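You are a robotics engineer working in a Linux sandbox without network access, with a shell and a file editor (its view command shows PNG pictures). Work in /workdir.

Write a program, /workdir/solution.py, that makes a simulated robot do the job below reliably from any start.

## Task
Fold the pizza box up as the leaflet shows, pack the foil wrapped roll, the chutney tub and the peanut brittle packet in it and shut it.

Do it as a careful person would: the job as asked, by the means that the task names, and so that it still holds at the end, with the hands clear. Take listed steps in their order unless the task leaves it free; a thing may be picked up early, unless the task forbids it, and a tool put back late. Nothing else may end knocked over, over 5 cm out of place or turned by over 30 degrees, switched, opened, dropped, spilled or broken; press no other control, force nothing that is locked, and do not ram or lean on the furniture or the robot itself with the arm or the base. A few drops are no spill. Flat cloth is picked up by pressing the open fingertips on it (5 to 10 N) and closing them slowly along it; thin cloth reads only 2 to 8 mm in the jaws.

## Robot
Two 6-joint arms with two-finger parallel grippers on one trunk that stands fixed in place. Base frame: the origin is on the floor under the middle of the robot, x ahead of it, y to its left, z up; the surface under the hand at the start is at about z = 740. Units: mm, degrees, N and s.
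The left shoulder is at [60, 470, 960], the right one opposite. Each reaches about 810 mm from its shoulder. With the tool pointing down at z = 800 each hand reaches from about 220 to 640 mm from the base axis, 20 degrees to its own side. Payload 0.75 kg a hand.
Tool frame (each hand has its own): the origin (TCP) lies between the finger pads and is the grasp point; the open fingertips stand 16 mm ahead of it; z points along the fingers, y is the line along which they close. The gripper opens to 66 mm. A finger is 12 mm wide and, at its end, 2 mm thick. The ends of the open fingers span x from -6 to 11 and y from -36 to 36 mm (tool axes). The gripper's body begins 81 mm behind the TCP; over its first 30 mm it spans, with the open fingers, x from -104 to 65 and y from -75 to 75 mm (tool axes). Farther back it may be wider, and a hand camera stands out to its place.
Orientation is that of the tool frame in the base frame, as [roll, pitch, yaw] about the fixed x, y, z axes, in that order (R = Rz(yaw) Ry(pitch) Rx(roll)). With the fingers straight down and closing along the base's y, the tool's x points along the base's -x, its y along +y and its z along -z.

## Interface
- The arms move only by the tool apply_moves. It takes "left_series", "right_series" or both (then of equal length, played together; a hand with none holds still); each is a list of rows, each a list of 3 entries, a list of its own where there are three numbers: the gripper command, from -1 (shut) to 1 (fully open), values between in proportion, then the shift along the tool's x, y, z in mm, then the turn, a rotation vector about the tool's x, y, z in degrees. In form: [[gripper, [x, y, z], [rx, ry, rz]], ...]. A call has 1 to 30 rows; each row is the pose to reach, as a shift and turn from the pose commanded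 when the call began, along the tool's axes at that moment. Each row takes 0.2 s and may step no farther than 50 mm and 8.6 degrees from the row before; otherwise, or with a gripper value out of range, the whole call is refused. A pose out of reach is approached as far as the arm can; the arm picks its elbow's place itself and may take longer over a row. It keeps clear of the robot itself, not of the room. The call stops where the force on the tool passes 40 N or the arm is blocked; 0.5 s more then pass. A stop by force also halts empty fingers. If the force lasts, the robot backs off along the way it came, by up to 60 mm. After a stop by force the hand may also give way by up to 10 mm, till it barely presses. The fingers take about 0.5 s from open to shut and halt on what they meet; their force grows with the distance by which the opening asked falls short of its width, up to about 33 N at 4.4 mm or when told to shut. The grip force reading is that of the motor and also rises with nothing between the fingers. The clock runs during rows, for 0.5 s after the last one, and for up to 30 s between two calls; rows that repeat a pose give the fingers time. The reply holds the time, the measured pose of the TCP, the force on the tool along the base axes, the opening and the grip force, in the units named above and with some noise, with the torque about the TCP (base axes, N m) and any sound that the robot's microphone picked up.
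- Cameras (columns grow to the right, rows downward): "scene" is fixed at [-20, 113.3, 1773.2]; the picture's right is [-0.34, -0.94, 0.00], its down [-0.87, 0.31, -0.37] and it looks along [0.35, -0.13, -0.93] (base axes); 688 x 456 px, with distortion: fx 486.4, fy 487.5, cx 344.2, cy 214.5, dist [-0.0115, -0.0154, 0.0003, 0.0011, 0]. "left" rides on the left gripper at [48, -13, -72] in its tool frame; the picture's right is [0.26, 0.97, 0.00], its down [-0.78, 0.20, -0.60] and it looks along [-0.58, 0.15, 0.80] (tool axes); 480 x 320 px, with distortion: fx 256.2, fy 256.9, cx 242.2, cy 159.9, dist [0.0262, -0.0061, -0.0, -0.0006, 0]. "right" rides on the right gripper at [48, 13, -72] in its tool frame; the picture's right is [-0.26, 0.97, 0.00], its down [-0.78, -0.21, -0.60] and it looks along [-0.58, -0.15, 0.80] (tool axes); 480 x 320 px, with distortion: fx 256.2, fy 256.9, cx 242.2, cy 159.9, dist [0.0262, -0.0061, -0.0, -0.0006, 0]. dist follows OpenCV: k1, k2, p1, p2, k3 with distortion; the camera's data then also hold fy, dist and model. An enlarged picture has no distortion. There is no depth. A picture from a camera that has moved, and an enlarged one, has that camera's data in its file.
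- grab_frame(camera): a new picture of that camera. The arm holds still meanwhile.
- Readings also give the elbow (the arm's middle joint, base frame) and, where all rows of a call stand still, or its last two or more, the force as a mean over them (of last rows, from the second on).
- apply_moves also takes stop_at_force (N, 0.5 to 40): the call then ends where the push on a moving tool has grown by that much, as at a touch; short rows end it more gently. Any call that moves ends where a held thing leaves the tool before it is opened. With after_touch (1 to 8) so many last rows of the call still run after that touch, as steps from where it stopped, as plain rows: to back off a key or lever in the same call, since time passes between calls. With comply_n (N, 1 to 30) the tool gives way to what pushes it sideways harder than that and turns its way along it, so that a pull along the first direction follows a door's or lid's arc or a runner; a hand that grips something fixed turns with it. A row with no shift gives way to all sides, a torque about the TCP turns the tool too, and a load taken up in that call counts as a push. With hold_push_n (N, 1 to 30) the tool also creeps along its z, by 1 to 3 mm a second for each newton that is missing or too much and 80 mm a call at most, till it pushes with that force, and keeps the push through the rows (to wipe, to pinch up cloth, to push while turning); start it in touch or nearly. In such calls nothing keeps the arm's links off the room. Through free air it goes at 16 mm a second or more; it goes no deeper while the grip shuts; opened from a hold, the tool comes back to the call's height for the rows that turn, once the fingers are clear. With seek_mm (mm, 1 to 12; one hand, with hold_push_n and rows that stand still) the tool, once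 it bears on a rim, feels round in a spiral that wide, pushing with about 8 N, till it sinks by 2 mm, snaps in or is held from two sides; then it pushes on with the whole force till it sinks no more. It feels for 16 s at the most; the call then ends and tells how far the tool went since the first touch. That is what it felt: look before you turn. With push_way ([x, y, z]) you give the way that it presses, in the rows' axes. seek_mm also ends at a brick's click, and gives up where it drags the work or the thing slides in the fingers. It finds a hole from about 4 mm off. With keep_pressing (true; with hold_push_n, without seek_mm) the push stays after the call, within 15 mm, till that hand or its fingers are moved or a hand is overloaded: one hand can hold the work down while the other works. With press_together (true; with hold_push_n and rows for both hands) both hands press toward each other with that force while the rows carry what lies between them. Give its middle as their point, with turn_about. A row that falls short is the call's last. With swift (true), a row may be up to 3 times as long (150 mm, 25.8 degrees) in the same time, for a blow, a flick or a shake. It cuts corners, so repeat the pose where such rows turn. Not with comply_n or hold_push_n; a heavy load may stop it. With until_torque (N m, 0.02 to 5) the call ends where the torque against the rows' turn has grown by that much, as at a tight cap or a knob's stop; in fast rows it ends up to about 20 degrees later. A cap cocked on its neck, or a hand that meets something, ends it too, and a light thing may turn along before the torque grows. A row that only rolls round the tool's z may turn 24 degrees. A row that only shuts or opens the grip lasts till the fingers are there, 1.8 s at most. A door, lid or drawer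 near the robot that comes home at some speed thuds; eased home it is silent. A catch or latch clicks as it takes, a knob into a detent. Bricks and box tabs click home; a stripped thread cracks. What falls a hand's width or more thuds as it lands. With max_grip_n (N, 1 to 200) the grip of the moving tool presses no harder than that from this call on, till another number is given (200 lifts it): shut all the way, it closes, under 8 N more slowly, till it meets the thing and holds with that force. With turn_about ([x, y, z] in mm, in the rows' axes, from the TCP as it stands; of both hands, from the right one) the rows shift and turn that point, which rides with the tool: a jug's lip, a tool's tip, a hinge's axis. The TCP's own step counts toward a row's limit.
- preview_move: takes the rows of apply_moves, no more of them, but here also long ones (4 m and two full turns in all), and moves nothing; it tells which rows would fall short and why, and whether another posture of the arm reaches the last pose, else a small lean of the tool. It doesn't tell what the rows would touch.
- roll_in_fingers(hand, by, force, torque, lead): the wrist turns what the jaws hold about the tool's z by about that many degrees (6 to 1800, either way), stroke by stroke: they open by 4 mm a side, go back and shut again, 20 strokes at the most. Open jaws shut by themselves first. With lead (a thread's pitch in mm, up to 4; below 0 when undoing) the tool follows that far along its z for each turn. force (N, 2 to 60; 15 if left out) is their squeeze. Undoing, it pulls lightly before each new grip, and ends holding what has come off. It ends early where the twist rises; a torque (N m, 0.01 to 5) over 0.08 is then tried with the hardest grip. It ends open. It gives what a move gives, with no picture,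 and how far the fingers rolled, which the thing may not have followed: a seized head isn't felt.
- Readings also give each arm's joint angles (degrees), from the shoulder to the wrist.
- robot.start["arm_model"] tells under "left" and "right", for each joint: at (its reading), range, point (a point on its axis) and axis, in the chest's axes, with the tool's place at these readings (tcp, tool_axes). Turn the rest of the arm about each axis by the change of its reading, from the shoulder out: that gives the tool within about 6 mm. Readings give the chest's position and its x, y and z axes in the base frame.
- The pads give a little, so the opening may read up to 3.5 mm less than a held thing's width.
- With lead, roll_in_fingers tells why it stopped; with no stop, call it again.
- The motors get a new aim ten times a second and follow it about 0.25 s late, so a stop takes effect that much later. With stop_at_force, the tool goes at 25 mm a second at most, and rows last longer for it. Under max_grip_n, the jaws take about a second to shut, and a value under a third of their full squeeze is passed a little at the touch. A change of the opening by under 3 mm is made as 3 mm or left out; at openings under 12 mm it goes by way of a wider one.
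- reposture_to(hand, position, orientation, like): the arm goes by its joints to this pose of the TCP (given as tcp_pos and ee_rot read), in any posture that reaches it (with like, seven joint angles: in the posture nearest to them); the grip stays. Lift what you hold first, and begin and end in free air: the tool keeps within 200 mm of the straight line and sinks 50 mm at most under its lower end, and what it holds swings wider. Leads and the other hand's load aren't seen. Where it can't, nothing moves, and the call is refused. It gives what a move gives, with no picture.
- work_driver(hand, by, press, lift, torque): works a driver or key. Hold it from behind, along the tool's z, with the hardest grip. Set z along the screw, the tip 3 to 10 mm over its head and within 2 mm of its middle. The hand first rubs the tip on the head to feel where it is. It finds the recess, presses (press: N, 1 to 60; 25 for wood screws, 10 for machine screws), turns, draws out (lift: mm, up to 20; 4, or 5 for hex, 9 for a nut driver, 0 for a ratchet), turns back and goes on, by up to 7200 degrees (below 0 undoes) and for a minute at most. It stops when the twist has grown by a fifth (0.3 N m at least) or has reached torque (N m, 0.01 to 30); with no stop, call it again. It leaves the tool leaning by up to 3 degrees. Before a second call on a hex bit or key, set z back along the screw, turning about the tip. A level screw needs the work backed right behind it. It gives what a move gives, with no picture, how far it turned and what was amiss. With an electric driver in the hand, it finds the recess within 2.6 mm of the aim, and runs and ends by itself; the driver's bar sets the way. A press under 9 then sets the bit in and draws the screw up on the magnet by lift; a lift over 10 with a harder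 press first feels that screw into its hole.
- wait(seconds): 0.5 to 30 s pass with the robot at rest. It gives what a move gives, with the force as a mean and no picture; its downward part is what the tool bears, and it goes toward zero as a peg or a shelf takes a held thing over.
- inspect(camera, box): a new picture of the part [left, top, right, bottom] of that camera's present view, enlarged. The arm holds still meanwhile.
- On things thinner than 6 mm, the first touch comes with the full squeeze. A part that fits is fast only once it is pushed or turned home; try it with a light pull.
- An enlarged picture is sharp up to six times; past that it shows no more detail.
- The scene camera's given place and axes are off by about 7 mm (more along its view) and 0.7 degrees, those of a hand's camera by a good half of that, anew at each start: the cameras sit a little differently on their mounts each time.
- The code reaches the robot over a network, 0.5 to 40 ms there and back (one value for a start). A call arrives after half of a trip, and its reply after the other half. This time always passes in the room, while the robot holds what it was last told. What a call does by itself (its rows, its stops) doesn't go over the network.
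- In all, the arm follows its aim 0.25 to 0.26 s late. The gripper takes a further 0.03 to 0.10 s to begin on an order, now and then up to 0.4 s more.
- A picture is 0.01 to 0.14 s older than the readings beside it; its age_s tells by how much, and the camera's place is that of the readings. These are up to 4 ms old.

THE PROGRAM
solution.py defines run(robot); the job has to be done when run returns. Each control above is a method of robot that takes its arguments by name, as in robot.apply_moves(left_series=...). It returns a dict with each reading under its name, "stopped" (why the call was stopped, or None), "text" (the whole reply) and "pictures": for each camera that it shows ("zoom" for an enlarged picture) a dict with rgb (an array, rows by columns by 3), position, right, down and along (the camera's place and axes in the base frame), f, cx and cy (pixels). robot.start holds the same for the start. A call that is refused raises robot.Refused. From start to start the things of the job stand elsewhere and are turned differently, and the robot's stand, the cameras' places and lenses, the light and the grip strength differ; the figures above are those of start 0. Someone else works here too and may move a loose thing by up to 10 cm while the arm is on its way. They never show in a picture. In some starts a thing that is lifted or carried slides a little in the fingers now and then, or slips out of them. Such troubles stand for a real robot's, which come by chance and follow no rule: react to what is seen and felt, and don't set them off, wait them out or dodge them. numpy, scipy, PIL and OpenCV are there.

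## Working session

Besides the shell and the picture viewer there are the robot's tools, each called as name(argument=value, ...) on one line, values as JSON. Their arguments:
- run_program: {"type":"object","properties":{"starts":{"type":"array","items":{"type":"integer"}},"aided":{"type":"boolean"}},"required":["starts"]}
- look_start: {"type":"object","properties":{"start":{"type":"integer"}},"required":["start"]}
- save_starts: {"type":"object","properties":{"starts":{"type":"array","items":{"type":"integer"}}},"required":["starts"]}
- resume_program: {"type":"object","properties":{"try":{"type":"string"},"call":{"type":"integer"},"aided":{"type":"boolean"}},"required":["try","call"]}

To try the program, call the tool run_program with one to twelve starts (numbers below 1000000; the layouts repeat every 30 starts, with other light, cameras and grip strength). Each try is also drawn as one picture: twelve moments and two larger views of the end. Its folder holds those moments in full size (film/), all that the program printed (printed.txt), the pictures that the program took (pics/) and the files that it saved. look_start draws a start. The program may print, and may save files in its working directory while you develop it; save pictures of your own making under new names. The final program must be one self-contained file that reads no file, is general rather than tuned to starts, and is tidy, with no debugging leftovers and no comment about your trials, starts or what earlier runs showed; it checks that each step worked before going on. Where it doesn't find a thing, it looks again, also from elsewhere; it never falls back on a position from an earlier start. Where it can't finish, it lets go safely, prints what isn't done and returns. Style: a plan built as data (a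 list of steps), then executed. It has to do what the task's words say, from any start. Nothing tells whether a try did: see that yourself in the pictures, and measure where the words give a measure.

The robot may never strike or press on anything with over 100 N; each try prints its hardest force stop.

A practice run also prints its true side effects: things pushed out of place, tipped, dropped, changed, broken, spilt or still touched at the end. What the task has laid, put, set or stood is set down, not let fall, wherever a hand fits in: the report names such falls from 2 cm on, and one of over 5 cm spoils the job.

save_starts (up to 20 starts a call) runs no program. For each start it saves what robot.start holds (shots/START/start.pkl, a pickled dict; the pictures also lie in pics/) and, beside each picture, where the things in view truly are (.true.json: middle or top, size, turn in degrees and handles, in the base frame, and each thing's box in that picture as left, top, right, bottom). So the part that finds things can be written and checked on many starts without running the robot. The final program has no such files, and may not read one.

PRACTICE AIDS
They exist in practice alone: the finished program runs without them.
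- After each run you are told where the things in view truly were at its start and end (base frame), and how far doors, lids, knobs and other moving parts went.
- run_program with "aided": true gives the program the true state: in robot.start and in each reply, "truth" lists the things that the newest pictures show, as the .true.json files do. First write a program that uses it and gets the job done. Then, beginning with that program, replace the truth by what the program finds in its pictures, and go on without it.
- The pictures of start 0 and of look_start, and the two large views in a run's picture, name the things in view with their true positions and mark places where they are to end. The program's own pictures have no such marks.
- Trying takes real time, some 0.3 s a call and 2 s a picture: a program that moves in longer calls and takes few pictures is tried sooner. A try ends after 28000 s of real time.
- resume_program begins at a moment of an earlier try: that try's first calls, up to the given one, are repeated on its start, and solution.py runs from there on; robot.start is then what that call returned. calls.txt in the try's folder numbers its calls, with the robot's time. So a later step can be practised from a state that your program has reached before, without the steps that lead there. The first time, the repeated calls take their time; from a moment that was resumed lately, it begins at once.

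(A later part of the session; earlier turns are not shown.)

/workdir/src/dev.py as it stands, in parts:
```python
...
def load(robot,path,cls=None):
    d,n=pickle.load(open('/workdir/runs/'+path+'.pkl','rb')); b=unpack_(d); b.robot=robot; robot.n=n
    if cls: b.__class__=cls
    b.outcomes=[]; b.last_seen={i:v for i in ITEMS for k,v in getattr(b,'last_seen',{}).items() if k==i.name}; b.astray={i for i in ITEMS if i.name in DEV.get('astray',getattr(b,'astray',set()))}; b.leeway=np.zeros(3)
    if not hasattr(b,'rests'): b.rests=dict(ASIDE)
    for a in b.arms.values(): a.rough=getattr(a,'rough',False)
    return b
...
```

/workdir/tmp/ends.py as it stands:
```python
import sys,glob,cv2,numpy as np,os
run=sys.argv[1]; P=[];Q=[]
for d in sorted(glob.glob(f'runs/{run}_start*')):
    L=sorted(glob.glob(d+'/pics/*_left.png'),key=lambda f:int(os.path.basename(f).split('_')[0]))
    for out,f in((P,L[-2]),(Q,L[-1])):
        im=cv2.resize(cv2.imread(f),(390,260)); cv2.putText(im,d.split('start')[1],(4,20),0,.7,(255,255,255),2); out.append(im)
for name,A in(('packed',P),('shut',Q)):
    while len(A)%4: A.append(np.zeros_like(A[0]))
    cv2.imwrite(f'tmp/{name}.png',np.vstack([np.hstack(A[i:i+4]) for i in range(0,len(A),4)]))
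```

run_program(starts=[234,235,236,237,238,239,240,241,242,243,244,245])

```text
start 234: the program ran to its end; ended at 1824 s after 817 calls; force stops 0; side effects: none; picture: runs/148_start234/film.png
truly, at the start (base frame, mm): pizza box middle [281.0, -78.0, 741.0], turned 151.0 degrees; foil wrapped roll middle [471.0, 251.0, 752.0], turned -129.0 degrees; pizza box inside top [280.0, -80.0, 743.0], turned 151.0 degrees; chutney tub middle [356.0, 195.0, 752.0], turned 119.0 degrees; peanut brittle packet middle [355.0, 297.0, 749.0], turned -48.0 degrees; pizza box front wall middle [334.0, 20.0, 741.0], turned to -0.0 degrees (shut 90.0, open 0.0); pizza box wall top middle [348.0, 45.0, 741.0], turned to -0.0 degrees (shut 90.0, open 0.0); pizza box right side middle [187.0, -27.0, 741.0], turned to -0.0 degrees (shut 90.0, open 0.0); pizza box right front ear middle [241.0, 72.0, 741.0], turned to -0.0 degrees (shut 90.0, open 0.0); pizza box left side middle [375.0, -130.0, 741.0], turned to -0.0 degrees (shut 90.0, open 0.0); pizza box inner wall middle [362.0, 70.0, 741.0], turned to -0.0 degrees (shut 90.0, open 0.0); pizza box left front ear middle [428.0, -31.0, 741.0], turned to -0.0 degrees (shut 90.0, open 0.0); pizza box back wall middle [227.0, -177.0, 741.0], turned to -0.0 degrees (shut 90.0, open 0.0); pizza box left back ear middle [321.0, -228.0, 741.0], turned to 0.0 degrees (shut 90.0, open 0.0); pizza box lid middle [175.0, -271.0, 741.0], turned to -0.0 degrees (shut 90.0, open 0.0); pizza box left lid wing middle [259.0, -320.0, 741.0], turned to 0.0 degrees (shut 90.0, open 0.0)
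truly, at the end (base frame, mm): pizza box middle [375.0, 50.0, 741.0], turned -179.0 degrees; pizza box wall top middle [373.0, 134.0, 792.0], turned to 93.8 degrees (shut 90.0, open 0.0); pizza box right front ear middle [320.0, 133.0, 767.0], turned to 89.6 degrees (shut 90.0, open 0.0); pizza box front wall middle [373.0, 137.0, 767.0], turned to 89.5 degrees (shut 90.0, open 0.0)
truly, parts that move: pizza box front wall turns from 90 (shut) to 0 (open) degrees: -0 at the start, -0.2 to 90.6 on the way, 89.5 at the end; pizza box wall top turns from 90 (shut) to 0 (open) degrees: -0 at the start, -0.7 to 93.9 on the way, 93.8 at the end; pizza box right side turns from 90 (shut) to 0 (open) degrees: -0 at the start, -0 to 142.8 on the way, 89.7 at the end; pizza box right front ear turns from 90 (shut) to 0 (open) degrees: -0 at the start, -18.3 to 143.6 on the way, 89.6 at the end; pizza box left side turns from 90 (shut) to 0 (open) degrees: -0 at the start, -0 to 141 on the way, 89.7 at the end; pizza box inner wall turns from 90 (shut) to 0 (open) degrees: -0 at the start, -0 to 140.7 on the way, 86.7 at the end; pizza box left front ear turns from 90 (shut) to 0 (open) degrees: -0 at the start, -13.3 to 142.3 on the way, 89.6 at the end; pizza box back wall turns from 90 (shut) to 0 (open) degrees: -0 at the start, -1.1 to 90.5 on the way, 87.6 at the end
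The box is folded, packed and shut.

start 235: the program ran to its end; ended at 2008 s after 907 calls; force stops 1, the hardest at 40 N; side effects: none; picture: runs/148_start235/film.png
truly, at the start (base frame, mm): pizza box middle [417.0, -176.0, 741.0], turned 159.0 degrees; foil wrapped roll middle [504.0, 83.0, 752.0], turned 129.0 degrees; pizza box inside top [417.0, -177.0, 743.0], turned 159.0 degrees; chutney tub middle [408.0, 104.0, 752.0], turned -179.0 degrees; peanut brittle packet middle [314.0, 142.0, 749.0], turned 40.0 degrees; pizza box right side middle [317.0, -138.0, 741.0], turned to -0.0 degrees (shut 90.0, open 0.0); pizza box right front ear middle [357.0, -33.0, 741.0], turned to -0.0 degrees (shut 90.0, open 0.0); pizza box right back ear middle [278.0, -243.0, 741.0], turned to 0.0 degrees (shut 90.0, open 0.0); pizza box back wall middle [378.0, -281.0, 741.0], turned to -0.0 degrees (shut 90.0, open 0.0); pizza box inner wall middle [477.0, -17.0, 741.0], turned to -0.0 degrees (shut 90.0, open 0.0); pizza box wall top middle [467.0, -44.0, 741.0], turned to -0.0 degrees (shut 90.0, open 0.0); pizza box front wall middle [457.0, -71.0, 741.0], turned to -0.0 degrees (shut 90.0, open 0.0); pizza box right lid wing middle [248.0, -350.0, 741.0], turned to 0.0 degrees (shut 90.0, open 0.0); pizza box left side middle [517.0, -214.0, 741.0], turned to -0.0 degrees (shut 90.0, open 0.0); pizza box lid middle [340.0, -381.0, 741.0], turned to 0.0 degrees (shut 90.0, open 0.0); pizza box left back ear middle [478.0, -318.0, 741.0], turned to 0.0 degrees (shut 90.0, open 0.0)
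truly, at the end (base frame, mm): pizza box middle [373.0, 54.0, 741.0], turned -180.0 degrees; pizza box wall top middle [373.0, 137.0, 792.0], turned to 92.3 degrees (shut 90.0, open 0.0); pizza box right front ear middle [321.0, 137.0, 767.0], turned to 89.6 degrees (shut 90.0, open 0.0); pizza box front wall middle [373.0, 140.0, 767.0], turned to 89.5 degrees (shut 90.0, open 0.0); pizza box inner wall middle [373.0, 134.0, 767.0], turned to 88.2 degrees (shut 90.0, open 0.0); pizza box lid flap middle [373.0, 129.0, 771.0], turned to 85.7 degrees (shut 90.0, open 0.0)
truly, parts that move: pizza box right side turns from 90 (shut) to 0 (open) degrees: -0 at the start, -0 to 140.3 on the way, 89.5 at the end; pizza box right front ear turns from 90 (shut) to 0 (open) degrees: -0 at the start, -11.9 to 144 on the way, 89.6 at the end; pizza box right back ear turns from 90 (shut) to 0 (open) degrees: 0 at the start, -11.8 to 147 on the way, 89.5 at the end; pizza box back wall turns from 90 (shut) to 0 (open) degrees: -0 at the start, -1.1 to 90.5 on the way, 88 at the end; pizza box inner wall turns from 90 (shut) to 0 (open) degrees: -0 at the start, -0 to 140.8 on the way, 88.2 at the end; pizza box wall top turns from 90 (shut) to 0 (open) degrees: -0 at the start, -0.8 to 93.4 on the way, 92.3 at the end; pizza box front wall turns from 90 (shut) to 0 (open) degrees: -0 at the start, -0.3 to 90.7 on the way, 89.5 at the end; pizza box right lid wing turns from 90 (shut) to 0 (open) degrees: 0 at the start, 0 to 147.5 on the way, 87.9 at the end
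The box is folded, packed and shut.

start 236: the program ran to its end; ended at 1921 s after 844 calls; force stops 0; side effects: none; picture: runs/148_start236/film.png
truly, at the start (base frame, mm): pizza box middle [329.0, -214.0, 741.0], turned -160.0 degrees; foil wrapped roll middle [396.0, 201.0, 752.0], turned -18.0 degrees; pizza box inside top [329.0, -215.0, 743.0], turned -160.0 degrees; chutney tub middle [408.0, 110.0, 752.0], turned 10.0 degrees; peanut brittle packet middle [278.0, 49.0, 749.0], turned -115.0 degrees; pizza box front wall middle [290.0, -109.0, 741.0], turned to -0.0 degrees (shut 90.0, open 0.0); pizza box wall top middle [280.0, -81.0, 741.0], turned to -0.0 degrees (shut 90.0, open 0.0); pizza box left front ear middle [390.0, -71.0, 741.0], turned to -0.0 degrees (shut 90.0, open 0.0); pizza box inner wall middle [270.0, -55.0, 741.0], turned to -0.0 degrees (shut 90.0, open 0.0); pizza box left side middle [429.0, -177.0, 741.0], turned to -0.0 degrees (shut 90.0, open 0.0); pizza box right front ear middle [189.0, -146.0, 741.0], turned to -0.0 degrees (shut 90.0, open 0.0); pizza box right side middle [228.0, -251.0, 741.0], turned to -0.0 degrees (shut 90.0, open 0.0); pizza box back wall middle [368.0, -319.0, 741.0], turned to -0.0 degrees (shut 90.0, open 0.0); pizza box left back ear middle [468.0, -281.0, 741.0], turned to 0.0 degrees (shut 90.0, open 0.0); pizza box right back ear middle [267.0, -356.0, 741.0], turned to 0.0 degrees (shut 90.0, open 0.0); leaflet middle [658.0, -225.0, 873.0], turned -95.0 degrees
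truly, at the end (base frame, mm): pizza box wall top middle [370.0, 130.0, 792.0], turned to 90.9 degrees (shut 90.0, open 0.0); pizza box front wall middle [370.0, 133.0, 767.0], turned to 89.5 degrees (shut 90.0, open 0.0)
truly, parts that move: pizza box front wall turns from 90 (shut) to 0 (open) degrees: -0 at the start, -0.2 to 90.6 on the way, 89.5 at the end; pizza box wall top turns from 90 (shut) to 0 (open) degrees: -0 at the start, -0.8 to 94.3 on the way, 90.9 at the end; pizza box left front ear turns from 90 (shut) to 0 (open) degrees: -0 at the start, -12 to 143.6 on the way, 89.6 at the end; pizza box inner wall turns from 90 (shut) to 0 (open) degrees: -0 at the start, -0 to 139.6 on the way, 89.6 at the end; pizza box left side turns from 90 (shut) to 0 (open) degrees: -0 at the start, -0 to 140.4 on the way, 89.4 at the end; pizza box right front ear turns from 90 (shut) to 0 (open) degrees: -0 at the start, -13.1 to 144.9 on the way, 89.6 at the end; pizza box right side turns from 90 (shut) to 0 (open) degrees: -0 at the start, -0 to 140.9 on the way, 89.4 at the end; pizza box back wall turns from 90 (shut) to 0 (open) degrees: -0 at the start, -1.2 to 90.5 on the way, 87.5 at the end
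The box is folded, packed and shut.

start 237: the program ran to its end; ended at 2029 s after 914 calls; force stops 0; side effects: none; picture: runs/148_start237/film.png
truly, at the start (base frame, mm): pizza box middle [355.0, -112.0, 741.0], turned 155.0 degrees; foil wrapped roll middle [389.0, 127.0, 752.0], turned 9.0 degrees; pizza box inside top [354.0, -113.0, 743.0], turned 155.0 degrees; chutney tub middle [283.0, 153.0, 752.0], turned -80.0 degrees; peanut brittle packet middle [356.0, 308.0, 749.0], turned -29.0 degrees; pizza box right side middle [257.0, -67.0, 741.0], turned to -0.0 degrees (shut 90.0, open 0.0); pizza box front wall middle [402.0, -10.0, 741.0], turned to -0.0 degrees (shut 90.0, open 0.0); pizza box wall top middle [414.0, 17.0, 741.0], turned to -0.0 degrees (shut 90.0, open 0.0); pizza box right front ear middle [304.0, 35.0, 741.0], turned to -0.0 degrees (shut 90.0, open 0.0); pizza box left side middle [452.0, -156.0, 741.0], turned to -0.0 degrees (shut 90.0, open 0.0); pizza box back wall middle [308.0, -214.0, 741.0], turned to -0.0 degrees (shut 90.0, open 0.0); pizza box inner wall middle [425.0, 43.0, 741.0], turned to -0.0 degrees (shut 90.0, open 0.0); pizza box left front ear middle [499.0, -54.0, 741.0], turned to -0.0 degrees (shut 90.0, open 0.0); pizza box right back ear middle [211.0, -169.0, 741.0], turned to 0.0 degrees (shut 90.0, open 0.0); pizza box left back ear middle [406.0, -258.0, 741.0], turned to 0.0 degrees (shut 90.0, open 0.0); pizza box lid middle [264.0, -311.0, 741.0], turned to 0.0 degrees (shut 90.0, open 0.0)
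truly, at the end (base frame, mm): pizza box middle [368.0, 43.0, 741.0], turned -180.0 degrees; pizza box wall top middle [368.0, 126.0, 792.0], turned to 91.2 degrees (shut 90.0, open 0.0); pizza box right front ear middle [316.0, 126.0, 767.0], turned to 89.6 degrees (shut 90.0, open 0.0); pizza box front wall middle [368.0, 130.0, 767.0], turned to 89.5 degrees (shut 90.0, open 0.0)
truly, parts that move: pizza box right side turns from 90 (shut) to 0 (open) degrees: -0 at the start, -0 to 139.6 on the way, 89.4 at the end; pizza box front wall turns from 90 (shut) to 0 (open) degrees: -0 at the start, -0.2 to 90.6 on the way, 89.5 at the end; pizza box wall top turns from 90 (shut) to 0 (open) degrees: -0 at the start, -0.4 to 92.5 on the way, 91.2 at the end; pizza box right front ear turns from 90 (shut) to 0 (open) degrees: -0 at the start, -10.4 to 143.6 on the way, 89.6 at the end; pizza box left side turns from 90 (shut) to 0 (open) degrees: -0 at the start, -0 to 141 on the way, 89.4 at the end; pizza box back wall turns from 90 (shut) to 0 (open) degrees: -0 at the start, -1.4 to 90.5 on the way, 88.8 at the end; pizza box inner wall turns from 90 (shut) to 0 (open) degrees: -0 at the start, -0 to 142.6 on the way, 89.2 at the end; pizza box left front ear turns from 90 (shut) to 0 (open) degrees: -0 at the start, -13.2 to 144.8 on the way, 89.6 at the end
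The box is folded, packed and shut.

start 238: the program ran to its end; ended at 2049 s after 926 calls; force stops 0; side effects: none; picture: runs/148_start238/film.png
truly, at the start (base frame, mm): pizza box middle [367.0, -97.0, 741.0], turned -177.0 degrees; foil wrapped roll middle [512.0, 101.0, 752.0], turned -179.0 degrees; pizza box inside top [367.0, -99.0, 743.0], turned -177.0 degrees; chutney tub middle [312.0, 158.0, 752.0], turned 116.0 degrees; peanut brittle packet middle [435.0, 197.0, 749.0], turned -162.0 degrees; pizza box right side middle [260.0, -103.0, 741.0], turned to -0.0 degrees (shut 90.0, open 0.0); pizza box back wall middle [374.0, -209.0, 741.0], turned to -0.0 degrees (shut 90.0, open 0.0); pizza box right back ear middle [267.0, -215.0, 741.0], turned to 0.0 degrees (shut 90.0, open 0.0); pizza box front wall middle [361.0, 15.0, 741.0], turned to -0.0 degrees (shut 90.0, open 0.0); pizza box left side middle [474.0, -91.0, 741.0], turned to -0.0 degrees (shut 90.0, open 0.0); pizza box right front ear middle [254.0, 9.0, 741.0], turned to -0.0 degrees (shut 90.0, open 0.0); pizza box wall top middle [359.0, 44.0, 741.0], turned to -0.0 degrees (shut 90.0, open 0.0); pizza box left back ear middle [480.0, -202.0, 741.0], turned to 0.0 degrees (shut 90.0, open 0.0); pizza box inner wall middle [357.0, 73.0, 741.0], turned to -0.0 degrees (shut 90.0, open 0.0); pizza box left front ear middle [467.0, 22.0, 741.0], turned to -0.0 degrees (shut 90.0, open 0.0); pizza box lid middle [380.0, -316.0, 741.0], turned to 0.0 degrees (shut 90.0, open 0.0)
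truly, at the end (base frame, mm): pizza box middle [372.0, 45.0, 741.0], turned 180.0 degrees; pizza box wall top middle [372.0, 128.0, 792.0], turned to 92.6 degrees (shut 90.0, open 0.0); pizza box right front ear middle [320.0, 128.0, 767.0], turned to 89.6 degrees (shut 90.0, open 0.0); pizza box front wall middle [372.0, 131.0, 767.0], turned to 89.5 degrees (shut 90.0, open 0.0)
truly, parts that move: pizza box right side turns from 90 (shut) to 0 (open) degrees: -0 at the start, -0 to 139.4 on the way, 89.5 at the end; pizza box back wall turns from 90 (shut) to 0 (open) degrees: -0 at the start, -1.1 to 90.5 on the way, 87.5 at the end; pizza box right back ear turns from 90 (shut) to 0 (open) degrees: 0 at the start, -9.8 to 147.9 on the way, 89.4 at the end; pizza box front wall turns from 90 (shut) to 0 (open) degrees: -0 at the start, -0.3 to 90.6 on the way, 89.5 at the end; pizza box left side turns from 90 (shut) to 0 (open) degrees: -0 at the start, -0 to 140.6 on the way, 89.5 at the end; pizza box right front ear turns from 90 (shut) to 0 (open) degrees: -0 at the start, -9.8 to 144.1 on the way, 89.6 at the end; pizza box wall top turns from 90 (shut) to 0 (open) degrees: -0 at the start, -0.8 to 93.6 on the way, 92.6 at the end; pizza box left back ear turns from 90 (shut) to 0 (open) degrees: 0 at the start, -12.4 to 146.2 on the way, 89.4 at the end
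The box is folded, packed and shut.

start 239: the program ran to its end; ended at 2013 s after 880 calls; force stops 1, the hardest at 40 N; side effects: none; picture: runs/148_start239/film.png
truly, at the start (base frame, mm): pizza box middle [294.0, -30.0, 741.0], turned -149.0 degrees; foil wrapped roll middle [474.0, 162.0, 752.0], turned -54.0 degrees; pizza box inside top [295.0, -31.0, 743.0], turned -149.0 degrees; chutney tub middle [312.0, 227.0, 752.0], turned 164.0 degrees; peanut brittle packet middle [353.0, 382.0, 749.0], turned -144.0 degrees; pizza box front wall middle [237.0, 67.0, 741.0], turned to -0.0 degrees (shut 90.0, open 0.0); pizza box right side middle [201.0, -84.0, 741.0], turned to -0.0 degrees (shut 90.0, open 0.0); pizza box left side middle [386.0, 25.0, 741.0], turned to -0.0 degrees (shut 90.0, open 0.0); pizza box wall top middle [222.0, 92.0, 741.0], turned to -0.0 degrees (shut 90.0, open 0.0); pizza box back wall middle [351.0, -127.0, 741.0], turned to -0.0 degrees (shut 90.0, open 0.0); pizza box left front ear middle [329.0, 121.0, 741.0], turned to -0.0 degrees (shut 90.0, open 0.0); pizza box inner wall middle [207.0, 116.0, 741.0], turned to -0.0 degrees (shut 90.0, open 0.0); pizza box right back ear middle [259.0, -181.0, 741.0], turned to 0.0 degrees (shut 90.0, open 0.0); pizza box left back ear middle [443.0, -72.0, 741.0], turned to 0.0 degrees (shut 90.0, open 0.0); pizza box lid middle [405.0, -219.0, 741.0], turned to 0.0 degrees (shut 90.0, open 0.0); pizza box right lid wing middle [324.0, -271.0, 741.0], turned to 0.0 degrees (shut 90.0, open 0.0)
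truly, at the end (base frame, mm): pizza box middle [362.0, 44.0, 741.0], turned 179.0 degrees; pizza box wall top middle [364.0, 128.0, 792.0], turned to 93.6 degrees (shut 90.0, open 0.0); pizza box right front ear middle [311.0, 128.0, 767.0], turned to 89.6 degrees (shut 90.0, open 0.0); pizza box front wall middle [364.0, 131.0, 767.0], turned to 89.5 degrees (shut 90.0, open 0.0)
truly, parts that move: pizza box front wall turns from 90 (shut) to 0 (open) degrees: -0 at the start, -0.2 to 90.6 on the way, 89.5 at the end; pizza box right side turns from 90 (shut) to 0 (open) degrees: -0 at the start, -0 to 140.4 on the way, 89.7 at the end; pizza box left side turns from 90 (shut) to 0 (open) degrees: -0 at the start, -0 to 141.3 on the way, 89.7 at the end; pizza box wall top turns from 90 (shut) to 0 (open) degrees: -0 at the start, -0.6 to 93.6 on the way, 93.6 at the end; pizza box back wall turns from 90 (shut) to 0 (open) degrees: -0 at the start, -1.1 to 90.5 on the way, 87.5 at the end; pizza box left front ear turns from 90 (shut) to 0 (open) degrees: -0 at the start, -14 to 143 on the way, 89.6 at the end; pizza box inner wall turns from 90 (shut) to 0 (open) degrees: -0 at the start, -0 to 142.3 on the way, 86.9 at the end; pizza box right back ear turns from 90 (shut) to 0 (open) degrees: 0 at the start, -12 to 146.2 on the way, 89.5 at the end
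The box is folded, packed and shut.

start 240: the program ran to its end; ended at 1892 s after 849 calls; force stops 0; side effects: none; picture: runs/148_start240/film.png
truly, at the start (base frame, mm): pizza box middle [356.0, -111.0, 741.0], turned -177.0 degrees; foil wrapped roll middle [491.0, 125.0, 752.0], turned 137.0 degrees; pizza box inside top [356.0, -113.0, 743.0], turned -177.0 degrees; chutney tub middle [352.0, 148.0, 752.0], turned 148.0 degrees; peanut brittle packet middle [301.0, 288.0, 749.0], turned 51.0 degrees; pizza box front wall middle [350.0, 1.0, 741.0], turned to -0.0 degrees (shut 90.0, open 0.0); pizza box right side middle [249.0, -117.0, 741.0], turned to -0.0 degrees (shut 90.0, open 0.0); pizza box left side middle [463.0, -105.0, 741.0], turned to -0.0 degrees (shut 90.0, open 0.0); pizza box wall top middle [349.0, 30.0, 741.0], turned to -0.0 degrees (shut 90.0, open 0.0); pizza box right front ear middle [243.0, -4.0, 741.0], turned to -0.0 degrees (shut 90.0, open 0.0); pizza box back wall middle [362.0, -223.0, 741.0], turned to -0.0 degrees (shut 90.0, open 0.0); pizza box left front ear middle [457.0, 7.0, 741.0], turned to -0.0 degrees (shut 90.0, open 0.0); pizza box inner wall middle [347.0, 58.0, 741.0], turned to -0.0 degrees (shut 90.0, open 0.0); pizza box right back ear middle [255.0, -228.0, 741.0], turned to 0.0 degrees (shut 90.0, open 0.0); pizza box left back ear middle [469.0, -217.0, 741.0], turned to 0.0 degrees (shut 90.0, open 0.0); pizza box lid middle [367.0, -330.0, 741.0], turned to 0.0 degrees (shut 90.0, open 0.0)
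truly, at the end (base frame, mm): pizza box middle [379.0, 60.0, 741.0], turned -179.0 degrees; pizza box wall top middle [377.0, 143.0, 792.0], turned to 93.7 degrees (shut 90.0, open 0.0); pizza box right front ear middle [325.0, 142.0, 767.0], turned to 89.6 degrees (shut 90.0, open 0.0); pizza box front wall middle [377.0, 147.0, 767.0], turned to 89.5 degrees (shut 90.0, open 0.0); pizza box inner wall middle [377.0, 140.0, 767.0], turned to 86.8 degrees (shut 90.0, open 0.0); pizza box lid flap middle [377.0, 135.0, 770.0], turned to 85.5 degrees (shut 90.0, open 0.0)
truly, parts that move: pizza box front wall turns from 90 (shut) to 0 (open) degrees: -0 at the start, -0.2 to 90.6 on the way, 89.5 at the end; pizza box right side turns from 90 (shut) to 0 (open) degrees: -0 at the start, -0 to 143.1 on the way, 89.7 at the end; pizza box left side turns from 90 (shut) to 0 (open) degrees: -0 at the start, -0 to 140.6 on the way, 89.7 at the end; pizza box wall top turns from 90 (shut) to 0 (open) degrees: -0 at the start, -0.6 to 93.9 on the way, 93.7 at the end; pizza box right front ear turns from 90 (shut) to 0 (open) degrees: -0 at the start, -19 to 143.5 on the way, 89.6 at the end; pizza box back wall turns from 90 (shut) to 0 (open) degrees: -0 at the start, -1.2 to 90.5 on the way, 87.6 at the end; pizza box left front ear turns from 90 (shut) to 0 (open) degrees: -0 at the start, -12.4 to 143 on the way, 89.6 at the end; pizza box inner wall turns from 90 (shut) to 0 (open) degrees: -0 at the start, -0 to 140.4 on the way, 86.8 at the end
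The box is folded, packed and shut.

start 241: the program ran to its end; ended at 1871 s after 854 calls; force stops 0; side effects: none; picture: runs/148_start241/film.png
truly, at the start (base frame, mm): pizza box middle [364.0, -181.0, 741.0], turned 177.0 degrees; foil wrapped roll middle [472.0, 162.0, 752.0], turned -88.0 degrees; pizza box inside top [364.0, -183.0, 743.0], turned 177.0 degrees; chutney tub middle [500.0, 32.0, 752.0], turned -2.0 degrees; peanut brittle packet middle [233.0, 72.0, 749.0], turned -178.0 degrees; pizza box inner wall middle [372.0, -12.0, 741.0], turned to -0.0 degrees (shut 90.0, open 0.0); pizza box wall top middle [371.0, -40.0, 741.0], turned to -0.0 degrees (shut 90.0, open 0.0); pizza box back wall middle [358.0, -294.0, 741.0], turned to -0.0 degrees (shut 90.0, open 0.0); pizza box right side middle [257.0, -176.0, 741.0], turned to -0.0 degrees (shut 90.0, open 0.0); pizza box left side middle [471.0, -187.0, 741.0], turned to -0.0 degrees (shut 90.0, open 0.0); pizza box front wall middle [369.0, -69.0, 741.0], turned to -0.0 degrees (shut 90.0, open 0.0); pizza box right back ear middle [252.0, -288.0, 741.0], turned to 0.0 degrees (shut 90.0, open 0.0); pizza box right front ear middle [262.0, -64.0, 741.0], turned to -0.0 degrees (shut 90.0, open 0.0); pizza box left back ear middle [465.0, -298.0, 741.0], turned to 0.0 degrees (shut 90.0, open 0.0); pizza box left front ear middle [476.0, -74.0, 741.0], turned to -0.0 degrees (shut 90.0, open 0.0); pizza box lid middle [353.0, -400.0, 741.0], turned to 0.0 degrees (shut 90.0, open 0.0)
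truly, at the end (base frame, mm): pizza box middle [373.0, 40.0, 741.0], turned 180.0 degrees; peanut brittle packet middle [337.0, 67.0, 752.0], turned -90.0 degrees; pizza box wall top middle [373.0, 124.0, 792.0], turned to 90.9 degrees (shut 90.0, open 0.0); pizza box right front ear middle [321.0, 124.0, 767.0], turned to 89.6 degrees (shut 90.0, open 0.0); pizza box front wall middle [373.0, 127.0, 767.0], turned to 89.5 degrees (shut 90.0, open 0.0)
truly, parts that move: pizza box inner wall turns from 90 (shut) to 0 (open) degrees: -0 at the start, -0 to 143.3 on the way, 89.6 at the end; pizza box wall top turns from 90 (shut) to 0 (open) degrees: -0 at the start, -0.4 to 91 on the way, 90.9 at the end; pizza box back wall turns from 90 (shut) to 0 (open) degrees: -0 at the start, -1.1 to 90.5 on the way, 88.3 at the end; pizza box right side turns from 90 (shut) to 0 (open) degrees: -0 at the start, -0 to 140.3 on the way, 89.4 at the end; pizza box left side turns from 90 (shut) to 0 (open) degrees: -0 at the start, -0 to 141.1 on the way, 89.4 at the end; pizza box front wall turns from 90 (shut) to 0 (open) degrees: -0 at the start, -0.2 to 90.6 on the way, 89.5 at the end; pizza box right back ear turns from 90 (shut) to 0 (open) degrees: 0 at the start, -11.9 to 146.3 on the way, 89.5 at the end; pizza box right front ear turns from 90 (shut) to 0 (open) degrees: -0 at the start, -11.9 to 143.5 on the way, 89.6 at the end
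The box is folded, packed and shut.

start 242: the program ran to its end; ended at 1972 s after 898 calls; force stops 0; side effects: none; picture: runs/148_start242/film.png
truly, at the start (base frame, mm): pizza box middle [301.0, -276.0, 741.0], turned 173.0 degrees; foil wrapped roll middle [419.0, 8.0, 752.0], turned -118.0 degrees; pizza box inside top [301.0, -278.0, 743.0], turned 173.0 degrees; chutney tub middle [257.0, 2.0, 752.0], turned -86.0 degrees; peanut brittle packet middle [300.0, 86.0, 749.0], turned 60.0 degrees; pizza box inner wall middle [321.0, -108.0, 741.0], turned to -0.0 degrees (shut 90.0, open 0.0); pizza box wall top middle [317.0, -136.0, 741.0], turned to -0.0 degrees (shut 90.0, open 0.0); pizza box back wall middle [288.0, -388.0, 741.0], turned to -0.0 degrees (shut 90.0, open 0.0); pizza box left side middle [408.0, -289.0, 741.0], turned to -0.0 degrees (shut 90.0, open 0.0); pizza box front wall middle [314.0, -165.0, 741.0], turned to -0.0 degrees (shut 90.0, open 0.0); pizza box left back ear middle [395.0, -400.0, 741.0], turned to 0.0 degrees (shut 90.0, open 0.0); pizza box right side middle [195.0, -264.0, 741.0], turned to -0.0 degrees (shut 90.0, open 0.0); pizza box left front ear middle [420.0, -177.0, 741.0], turned to -0.0 degrees (shut 90.0, open 0.0); pizza box right back ear middle [182.0, -375.0, 741.0], turned to 0.0 degrees (shut 90.0, open 0.0); pizza box right front ear middle [208.0, -152.0, 741.0], turned to -0.0 degrees (shut 90.0, open 0.0); pizza box lid middle [276.0, -494.0, 741.0], turned to 0.0 degrees (shut 90.0, open 0.0)
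truly, at the end (base frame, mm): pizza box middle [378.0, 45.0, 741.0], turned 179.0 degrees; pizza box wall top middle [379.0, 128.0, 792.0], turned to 92.9 degrees (shut 90.0, open 0.0); pizza box front wall middle [379.0, 132.0, 767.0], turned to 89.5 degrees (shut 90.0, open 0.0)
truly, parts that move: pizza box inner wall turns from 90 (shut) to 0 (open) degrees: -0 at the start, -0 to 141.7 on the way, 87.6 at the end; pizza box wall top turns from 90 (shut) to 0 (open) degrees: -0 at the start, -0.4 to 94.3 on the way, 92.9 at the end; pizza box back wall turns from 90 (shut) to 0 (open) degrees: -0 at the start, -1.1 to 90.5 on the way, 88.2 at the end; pizza box left side turns from 90 (shut) to 0 (open) degrees: -0 at the start, -0 to 141.9 on the way, 89.6 at the end; pizza box front wall turns from 90 (shut) to 0 (open) degrees: -0 at the start, -0.2 to 90.6 on the way, 89.5 at the end; pizza box left back ear turns from 90 (shut) to 0 (open) degrees: 0 at the start, -15.2 to 145.1 on the way, 89.5 at the end; pizza box right side turns from 90 (shut) to 0 (open) degrees: -0 at the start, -0 to 138.3 on the way, 89.6 at the end; pizza box left front ear turns from 90 (shut) to 0 (open) degrees: -0 at the start, -15.2 to 144.5 on the way, 89.6 at the end
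The box is folded, packed and shut.

start 243: the program ran to its end; ended at 2007 s after 923 calls; force stops 0; side effects: none; picture: runs/148_start243/film.png
truly, at the start (base frame, mm): pizza box middle [326.0, -250.0, 741.0], turned -177.0 degrees; foil wrapped roll middle [435.0, -7.0, 752.0], turned 173.0 degrees; pizza box inside top [326.0, -251.0, 743.0], turned -177.0 degrees; chutney tub middle [355.0, 229.0, 752.0], turned 129.0 degrees; peanut brittle packet middle [533.0, 137.0, 749.0], turned 122.0 degrees; pizza box front wall middle [321.0, -137.0, 741.0], turned to -0.0 degrees (shut 90.0, open 0.0); pizza box wall top middle [319.0, -109.0, 741.0], turned to -0.0 degrees (shut 90.0, open 0.0); pizza box inner wall middle [318.0, -80.0, 741.0], turned to -0.0 degrees (shut 90.0, open 0.0); pizza box left front ear middle [427.0, -132.0, 741.0], turned to -0.0 degrees (shut 90.0, open 0.0); pizza box right front ear middle [214.0, -143.0, 741.0], turned to -0.0 degrees (shut 90.0, open 0.0); pizza box left side middle [433.0, -244.0, 741.0], turned to -0.0 degrees (shut 90.0, open 0.0); pizza box right side middle [219.0, -255.0, 741.0], turned to -0.0 degrees (shut 90.0, open 0.0); pizza box back wall middle [332.0, -362.0, 741.0], turned to -0.0 degrees (shut 90.0, open 0.0); pizza box left back ear middle [439.0, -356.0, 741.0], turned to 0.0 degrees (shut 90.0, open 0.0); pizza box right back ear middle [225.0, -367.0, 741.0], turned to 0.0 degrees (shut 90.0, open 0.0); pizza box lid middle [337.0, -469.0, 741.0], turned to 0.0 degrees (shut 90.0, open 0.0)
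truly, at the end (base frame, mm): pizza box wall top middle [374.0, 134.0, 792.0], turned to 92.0 degrees (shut 90.0, open 0.0); pizza box right front ear middle [322.0, 133.0, 767.0], turned to 89.6 degrees (shut 90.0, open 0.0); pizza box front wall middle [374.0, 137.0, 767.0], turned to 89.5 degrees (shut 90.0, open 0.0)
truly, parts that move: pizza box front wall turns from 90 (shut) to 0 (open) degrees: -0 at the start, -0.2 to 90.7 on the way, 89.5 at the end; pizza box wall top turns from 90 (shut) to 0 (open) degrees: -0 at the start, -0.6 to 94 on the way, 92 at the end; pizza box inner wall turns from 90 (shut) to 0 (open) degrees: -0 at the start, -0 to 141.8 on the way, 88.5 at the end; pizza box left front ear turns from 90 (shut) to 0 (open) degrees: -0 at the start, -8.8 to 144.1 on the way, 89.6 at the end; pizza box right front ear turns from 90 (shut) to 0 (open) degrees: -0 at the start, -16.4 to 143.2 on the way, 89.6 at the end; pizza box left side turns from 90 (shut) to 0 (open) degrees: -0 at the start, -0 to 138.9 on the way, 89.5 at the end; pizza box right side turns from 90 (shut) to 0 (open) degrees: -0 at the start, -0 to 142.1 on the way, 89.5 at the end; pizza box back wall turns from 90 (shut) to 0 (open) degrees: -0 at the start, -1.1 to 90.5 on the way, 87.5 at the end
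The box is folded, packed and shut.

start 244: the program ran to its end; ended at 2216 s after 977 calls; force stops 0; side effects: none; picture: runs/148_start244/film.png
truly, at the start (base frame, mm): pizza box middle [395.0, -26.0, 741.0], turned -158.0 degrees; foil wrapped roll middle [476.0, 176.0, 752.0], turned 156.0 degrees; pizza box inside top [396.0, -28.0, 743.0], turned -158.0 degrees; chutney tub middle [561.0, 263.0, 752.0], turned -104.0 degrees; peanut brittle packet middle [408.0, 330.0, 749.0], turned -124.0 degrees; pizza box right front ear middle [254.0, 39.0, 741.0], turned to -0.0 degrees (shut 90.0, open 0.0); pizza box right side middle [296.0, -66.0, 741.0], turned to -0.0 degrees (shut 90.0, open 0.0); pizza box front wall middle [354.0, 78.0, 741.0], turned to -0.0 degrees (shut 90.0, open 0.0); pizza box wall top middle [343.0, 105.0, 741.0], turned to -0.0 degrees (shut 90.0, open 0.0); pizza box inner wall middle [332.0, 132.0, 741.0], turned to -0.0 degrees (shut 90.0, open 0.0); pizza box right back ear middle [337.0, -169.0, 741.0], turned to 0.0 degrees (shut 90.0, open 0.0); pizza box left front ear middle [453.0, 118.0, 741.0], turned to -0.0 degrees (shut 90.0, open 0.0); pizza box back wall middle [437.0, -130.0, 741.0], turned to -0.0 degrees (shut 90.0, open 0.0); pizza box left side middle [495.0, 14.0, 741.0], turned to -0.0 degrees (shut 90.0, open 0.0); pizza box left back ear middle [536.0, -90.0, 741.0], turned to 0.0 degrees (shut 90.0, open 0.0); pizza box right lid wing middle [387.0, -269.0, 741.0], turned to 0.0 degrees (shut 90.0, open 0.0)
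truly, at the end (base frame, mm): pizza box middle [364.0, 38.0, 741.0], turned 179.0 degrees; pizza box wall top middle [365.0, 122.0, 792.0], turned to 93.9 degrees (shut 90.0, open 0.0); pizza box front wall middle [365.0, 125.0, 767.0], turned to 89.5 degrees (shut 90.0, open 0.0); pizza box inner wall middle [365.0, 118.0, 767.0], turned to 86.6 degrees (shut 90.0, open 0.0)
truly, parts that move: pizza box right front ear turns from 90 (shut) to 0 (open) degrees: -0 at the start, -14 to 144 on the way, 89.6 at the end; pizza box right side turns from 90 (shut) to 0 (open) degrees: -0 at the start, -0 to 141.3 on the way, 89.7 at the end; pizza box front wall turns from 90 (shut) to 0 (open) degrees: -0 at the start, -0.2 to 90.6 on the way, 89.5 at the end; pizza box wall top turns from 90 (shut) to 0 (open) degrees: -0 at the start, -0.8 to 94 on the way, 93.9 at the end; pizza box inner wall turns from 90 (shut) to 0 (open) degrees: -0 at the start, -0 to 145.5 on the way, 86.6 at the end; pizza box right back ear turns from 90 (shut) to 0 (open) degrees: 0 at the start, -14 to 146.8 on the way, 89.4 at the end; pizza box left front ear turns from 90 (shut) to 0 (open) degrees: -0 at the start, -14.6 to 146.5 on the way, 89.6 at the end; pizza box back wall turns from 90 (shut) to 0 (open) degrees: -0 at the start, -1.1 to 90.5 on the way, 87.6 at the end
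The box is folded, packed and shut.

start 245: the program ran to its end; ended at 1924 s after 866 calls; force stops 2, the hardest at 40 N; side effects: none; picture: runs/148_start245/film.png
truly, at the start (base frame, mm): pizza box middle [360.0, -133.0, 741.0], turned -157.0 degrees; foil wrapped roll middle [238.0, 164.0, 752.0], turned 86.0 degrees; pizza box inside top [361.0, -135.0, 743.0], turned -157.0 degrees; chutney tub middle [522.0, 68.0, 752.0], turned 86.0 degrees; peanut brittle packet middle [430.0, 229.0, 749.0], turned -8.0 degrees; pizza box front wall middle [316.0, -30.0, 741.0], turned to -0.0 degrees (shut 90.0, open 0.0); pizza box right side middle [262.0, -176.0, 741.0], turned to -0.0 degrees (shut 90.0, open 0.0); pizza box wall top middle [305.0, -4.0, 741.0], turned to -0.0 degrees (shut 90.0, open 0.0); pizza box left front ear middle [414.0, 12.0, 741.0], turned to -0.0 degrees (shut 90.0, open 0.0); pizza box right front ear middle [218.0, -72.0, 741.0], turned to -0.0 degrees (shut 90.0, open 0.0); pizza box left side middle [459.0, -91.0, 741.0], turned to -0.0 degrees (shut 90.0, open 0.0); pizza box inner wall middle [293.0, 22.0, 741.0], turned to -0.0 degrees (shut 90.0, open 0.0); pizza box back wall middle [405.0, -237.0, 741.0], turned to -0.0 degrees (shut 90.0, open 0.0); pizza box right back ear middle [306.0, -278.0, 741.0], turned to 0.0 degrees (shut 90.0, open 0.0); pizza box left back ear middle [503.0, -194.0, 741.0], turned to 0.0 degrees (shut 90.0, open 0.0); pizza box lid middle [447.0, -335.0, 741.0], turned to 0.0 degrees (shut 90.0, open 0.0)
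truly, at the end (base frame, mm): pizza box middle [370.0, 47.0, 741.0], turned 180.0 degrees; pizza box wall top middle [371.0, 131.0, 792.0], turned to 93.8 degrees (shut 90.0, open 0.0); pizza box front wall middle [371.0, 134.0, 767.0], turned to 89.5 degrees (shut 90.0, open 0.0)
truly, parts that move: pizza box front wall turns from 90 (shut) to 0 (open) degrees: -0 at the start, -0.2 to 90.6 on the way, 89.5 at the end; pizza box right side turns from 90 (shut) to 0 (open) degrees: -0 at the start, -0 to 141.1 on the way, 89.7 at the end; pizza box wall top turns from 90 (shut) to 0 (open) degrees: -0 at the start, -0.6 to 93.9 on the way, 93.8 at the end; pizza box left front ear turns from 90 (shut) to 0 (open) degrees: -0 at the start, -12.9 to 143.9 on the way, 89.6 at the end; pizza box right front ear turns from 90 (shut) to 0 (open) degrees: -0 at the start, -13.5 to 143.8 on the way, 89.6 at the end; pizza box left side turns from 90 (shut) to 0 (open) degrees: -0 at the start, -0 to 140.9 on the way, 89.7 at the end; pizza box inner wall turns from 90 (shut) to 0 (open) degrees: -0 at the start, -0 to 143 on the way, 86.7 at the end; pizza box back wall turns from 90 (shut) to 0 (open) degrees: -0 at the start, -1.3 to 90.5 on the way, 87.5 at the end
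The box is folded, packed and shut.
```

```bash
cd /workdir; python3 tmp/ends.py 148; cat tmp/seq.py; python3 tmp/seq.py 148 | cut -c1-260; python3 - <<'EOF'
import pickle,glob,sys
sys.path.insert(0,'/workdir')
for d in sorted(glob.glob('runs/148_start*')):
    calls=pickle.load(open(d+'/calls.pkl','rb'))
    for n,(name,kw,r) in enumerate(calls,1):
        s=isinstance(r,dict) and r.get('stopped')
        if s and 'left the tool' not in s:
            print(d[-3:],n,round(r['time_s']),s[:75],'| L',r['left_tcp_pos'],'R',r['right_tcp_pos'],r['right_ee_rot'],'w',r['right_grip_width'],[k for k in kw if 'series' not in k])
        if isinstance(r,dict) and 'thud' in r.get('text',''): print(d[-3:],n,'THUD')
EOF
```

```text
import sys,glob,os,re
for d in sorted(glob.glob(f'runs/{sys.argv[1]}_start*')):
    L=sorted((int(os.path.basename(f).split('_')[0]),os.path.basename(f).split('_')[1][0].upper()) for f in glob.glob(d+'/pics/*.png'))
    s=''.join(k for n,k in L if n>0)
    print(d.split('start')[1],s)
234 SZLLLRRRZSSLSSZZLLLRRRZLZLZRZRZZRZZRZRZZRZZRZZLZZZLZZLZZLZSSSZZRZRZZZZZZRZRZZZRZRZRZZRZZRZZZZZZSLZLSLZLSLZLZZLZZ
235 SZLLLRRRZSLSSLSSLLSZZZZLLLRRRZLZLZRZRZZZRZRZRZZRZZZRZZLZZZLZZZLZZLZSSSZZRZRZZZZZZRZZRZZRZRZRZRZZRZZZRZZZZZSLZLSLZLSLZLZZLZZ
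236 SZLLLRRRZSLSSLSSLSZZZLLLRRRZLZLZRZRZZRZZRZRZZRZZRZZLZZZLZZLZZLZSSSZZRZRZZZZZZRZRZZRZRZRZZRZZRZZZZZZSLZLSLZLSLZLZZLZZ
237 SZLLLRRRZSLSSLSSZZZLLLRRRZLZZZLZRZRZRZZZRZRZRZZRZZRZZLZZZLZZLZZLZSSSZZRZRZZZZZZRZRZZZRZRZRZRZZRZZRZZZZZZSLZLSLZLSLZLZZLZZ
238 SZLLLRRRZSLSSLSSLLSZLLLRRRZLZLZRZRZZZRZRZRZRZRZRZZRZZZRZZLZZZLZZLZZLZSSSZZRZRZZZZZZRZRZZZRZRZRZRZRZZRZZRZZZZZZSLZLSLZLSLZLZZLZZ
239 SZLLLRRRZSLSSSZZZZZLLLRRRZLZLZRZRZZRZZRZRZRZZRZZZRZZLZZZLZZLZZLZSSSZZRZRZZZZZZRZRZZZRZRZRZZRZZRZZZZZZSLZLSLZLSLLZLZZLZZ
240 SZLLLRRRZSLSSLSSZLLLRRRZLZLZRZRZZRZRZRZZRZZRZZLZZZLZZLZZLZSSSZZRZRZZZZZZRZRZZZRZRZRZRZRZZRZZZRZZZZZSLZLSLZLSLZLZZLZZ
241 SZLLLRRRZSLSSLSSLLSZLLLRRRZLZLZRZRZZRZZRZRZZRZZRZZLZZZLZZLZZLZSSSZZRZRZZZZZZRZRZZRZZRZZRZRZZRZZRZZZZZZSLZLSLZLSLZLZZLZZ
242 SZLLLRRRZSLSSLSSLSZZLLLRRRZLZLZRZRZZRZZRZRZRZRZZZRZZRZZLZZZLZZLZZLZSSSZZRZRZZZZZZRZRZZRZRZRZRZZRZZRZZZZZZSLZLSLZLSLZLZZLZZ
243 SZLLLRRRZSLSSSLSLZZLLLRRRZLZLZRZRZRZZRZZRZRZRZRZRZZZRZZRZZLZZZLZZLZZLZSSSZZRZRZZZZZZRZRZZZRZRZRZZRZZRZZZZZZSLZLSLZLSLLZLZZLZZ
244 SZLLLRRRZSLSSSZZZZZZZZZZLLLRRRZLZZLZRZRZRZZZRZRZRZZRZZRZZLZZZLZZLZZLZSSSZZRZRZZZZZZRZRZZZRZRZRZRZRZZRZZRZZRZZZZZZSLZLSLZLSLZLZZLZZ
245 SZLLLRRRZSLSSLSSZZZLLLRRRZLZLZRZRZZZRZRZRZZRZZRZZLZZZLZZLZZLZSSSZZZRZZZZZZZRZRZZZRZRZRZRZZRZZRZZZZZZSLZLSLZLSLZLZZLZZTraceback (most recent call last):
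  File "<stdin>", line 4, in <module>
FileNotFoundError: [Errno 2] No such file or directory: 'runs/148_start234/calls.pkl'
```

View /workdir/tmp/packed.png

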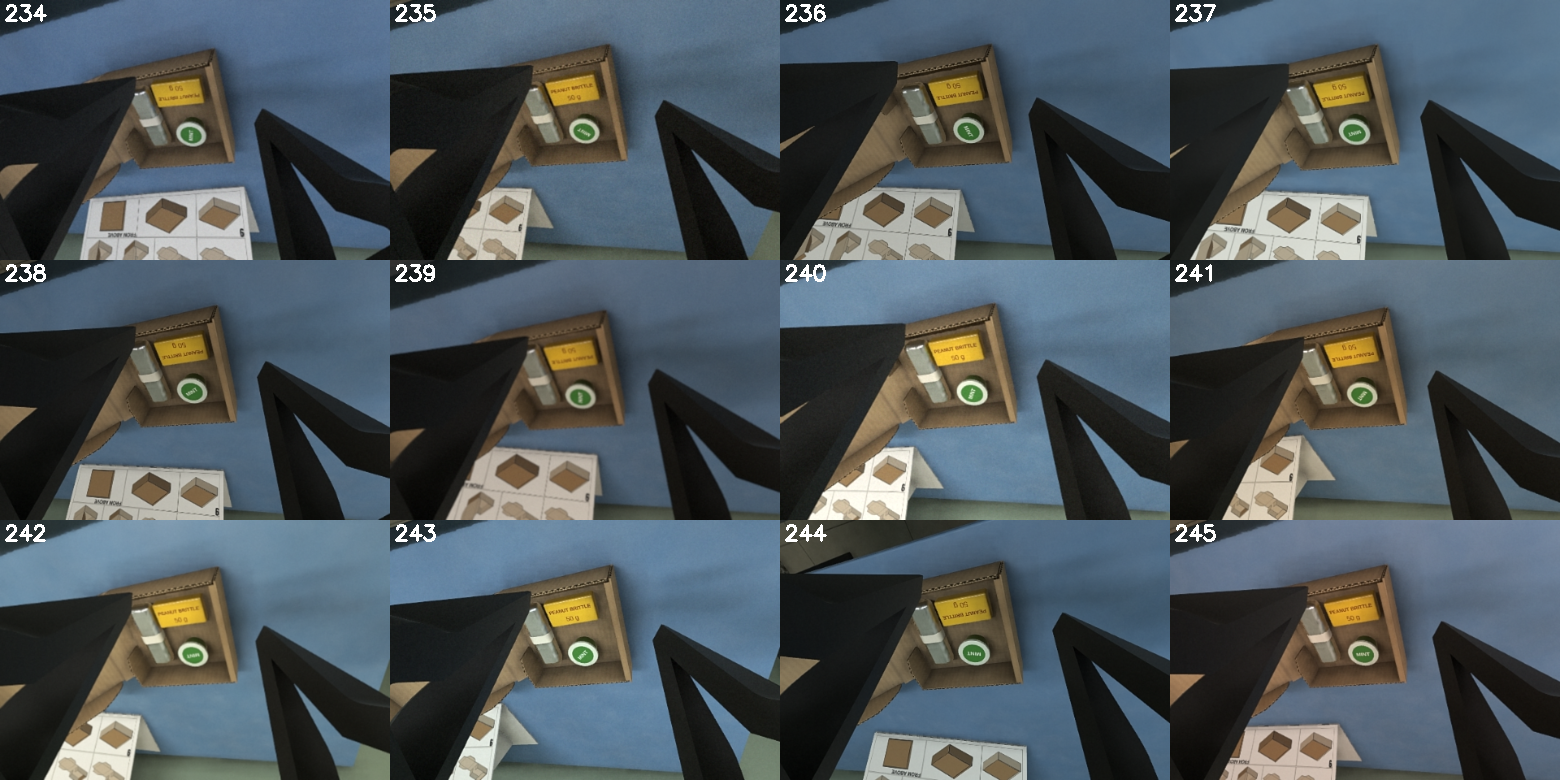

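View /workdir/tmp/shut.png

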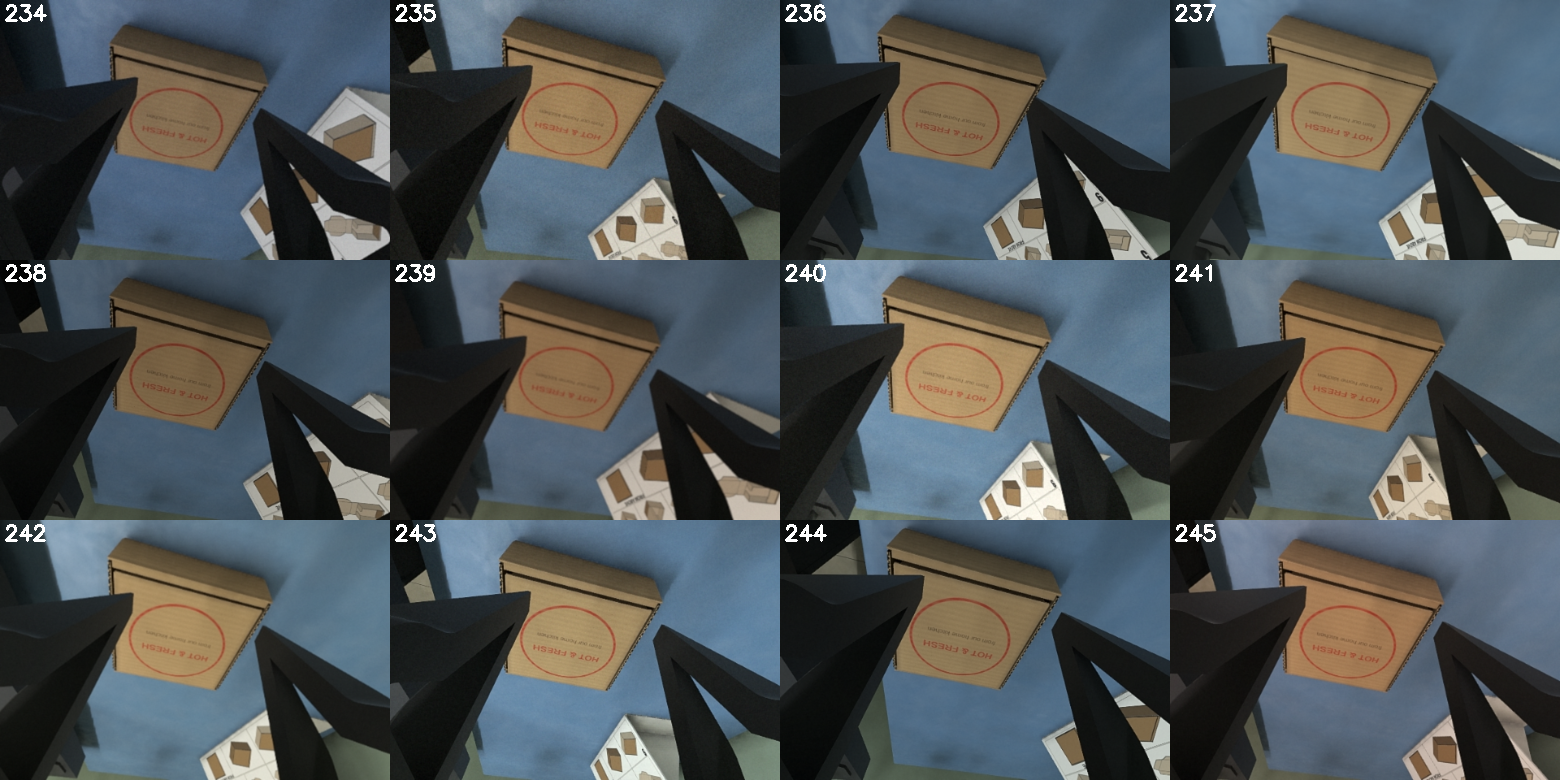

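```bash
cd /workdir && ls runs/148_start245; head -3 runs/148_start245/calls.txt | cut -c1-200; grep -ilE "stop|force" runs/148_start*/calls.txt; for s in 235 239 245; do grep -iE "stopped|passed" runs/148_start$s/calls.txt | cut -c1-200 | head -5; done; cmp solution.py bak/final148.py && echo same; sed -n 1,25p solution.py; grep -niE "start [0-9]|trial|batch|earlier run|debug|todo" solution.py
```

```text
calls.txt
film
film.png
pics
printed.txt
solution.py
1 0.8 s reposture_to
2 1.5 s reposture_to
3 5.9 s apply_moves
same
"""Folds a pizza box from its flat blank, packs three items in it and shuts it.

A model of the blank is fitted to the pictures. The fit gives the box's pose, the angle of every crease and the errors
of the cameras and the arms. PLAN, at the end, lists the steps; each is checked and, if need be, tried again.
Units: mm, degrees and N.
"""
import re
from collections import namedtuple
from itertools import product

import cv2
import numpy as np
from scipy.ndimage import map_coordinates
from scipy.spatial import cKDTree
from scipy.spatial.transform import Rotation

TABLE = 740.0
CARD = 2.8
HANDS = ("left", "right")
TIP = np.array([2.5, 0.0, 16.0])      # middle of the shut fingertips, tool frame
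JAW = 66.0


class Trouble(Exception):
    """A step cannot be finished."""
```

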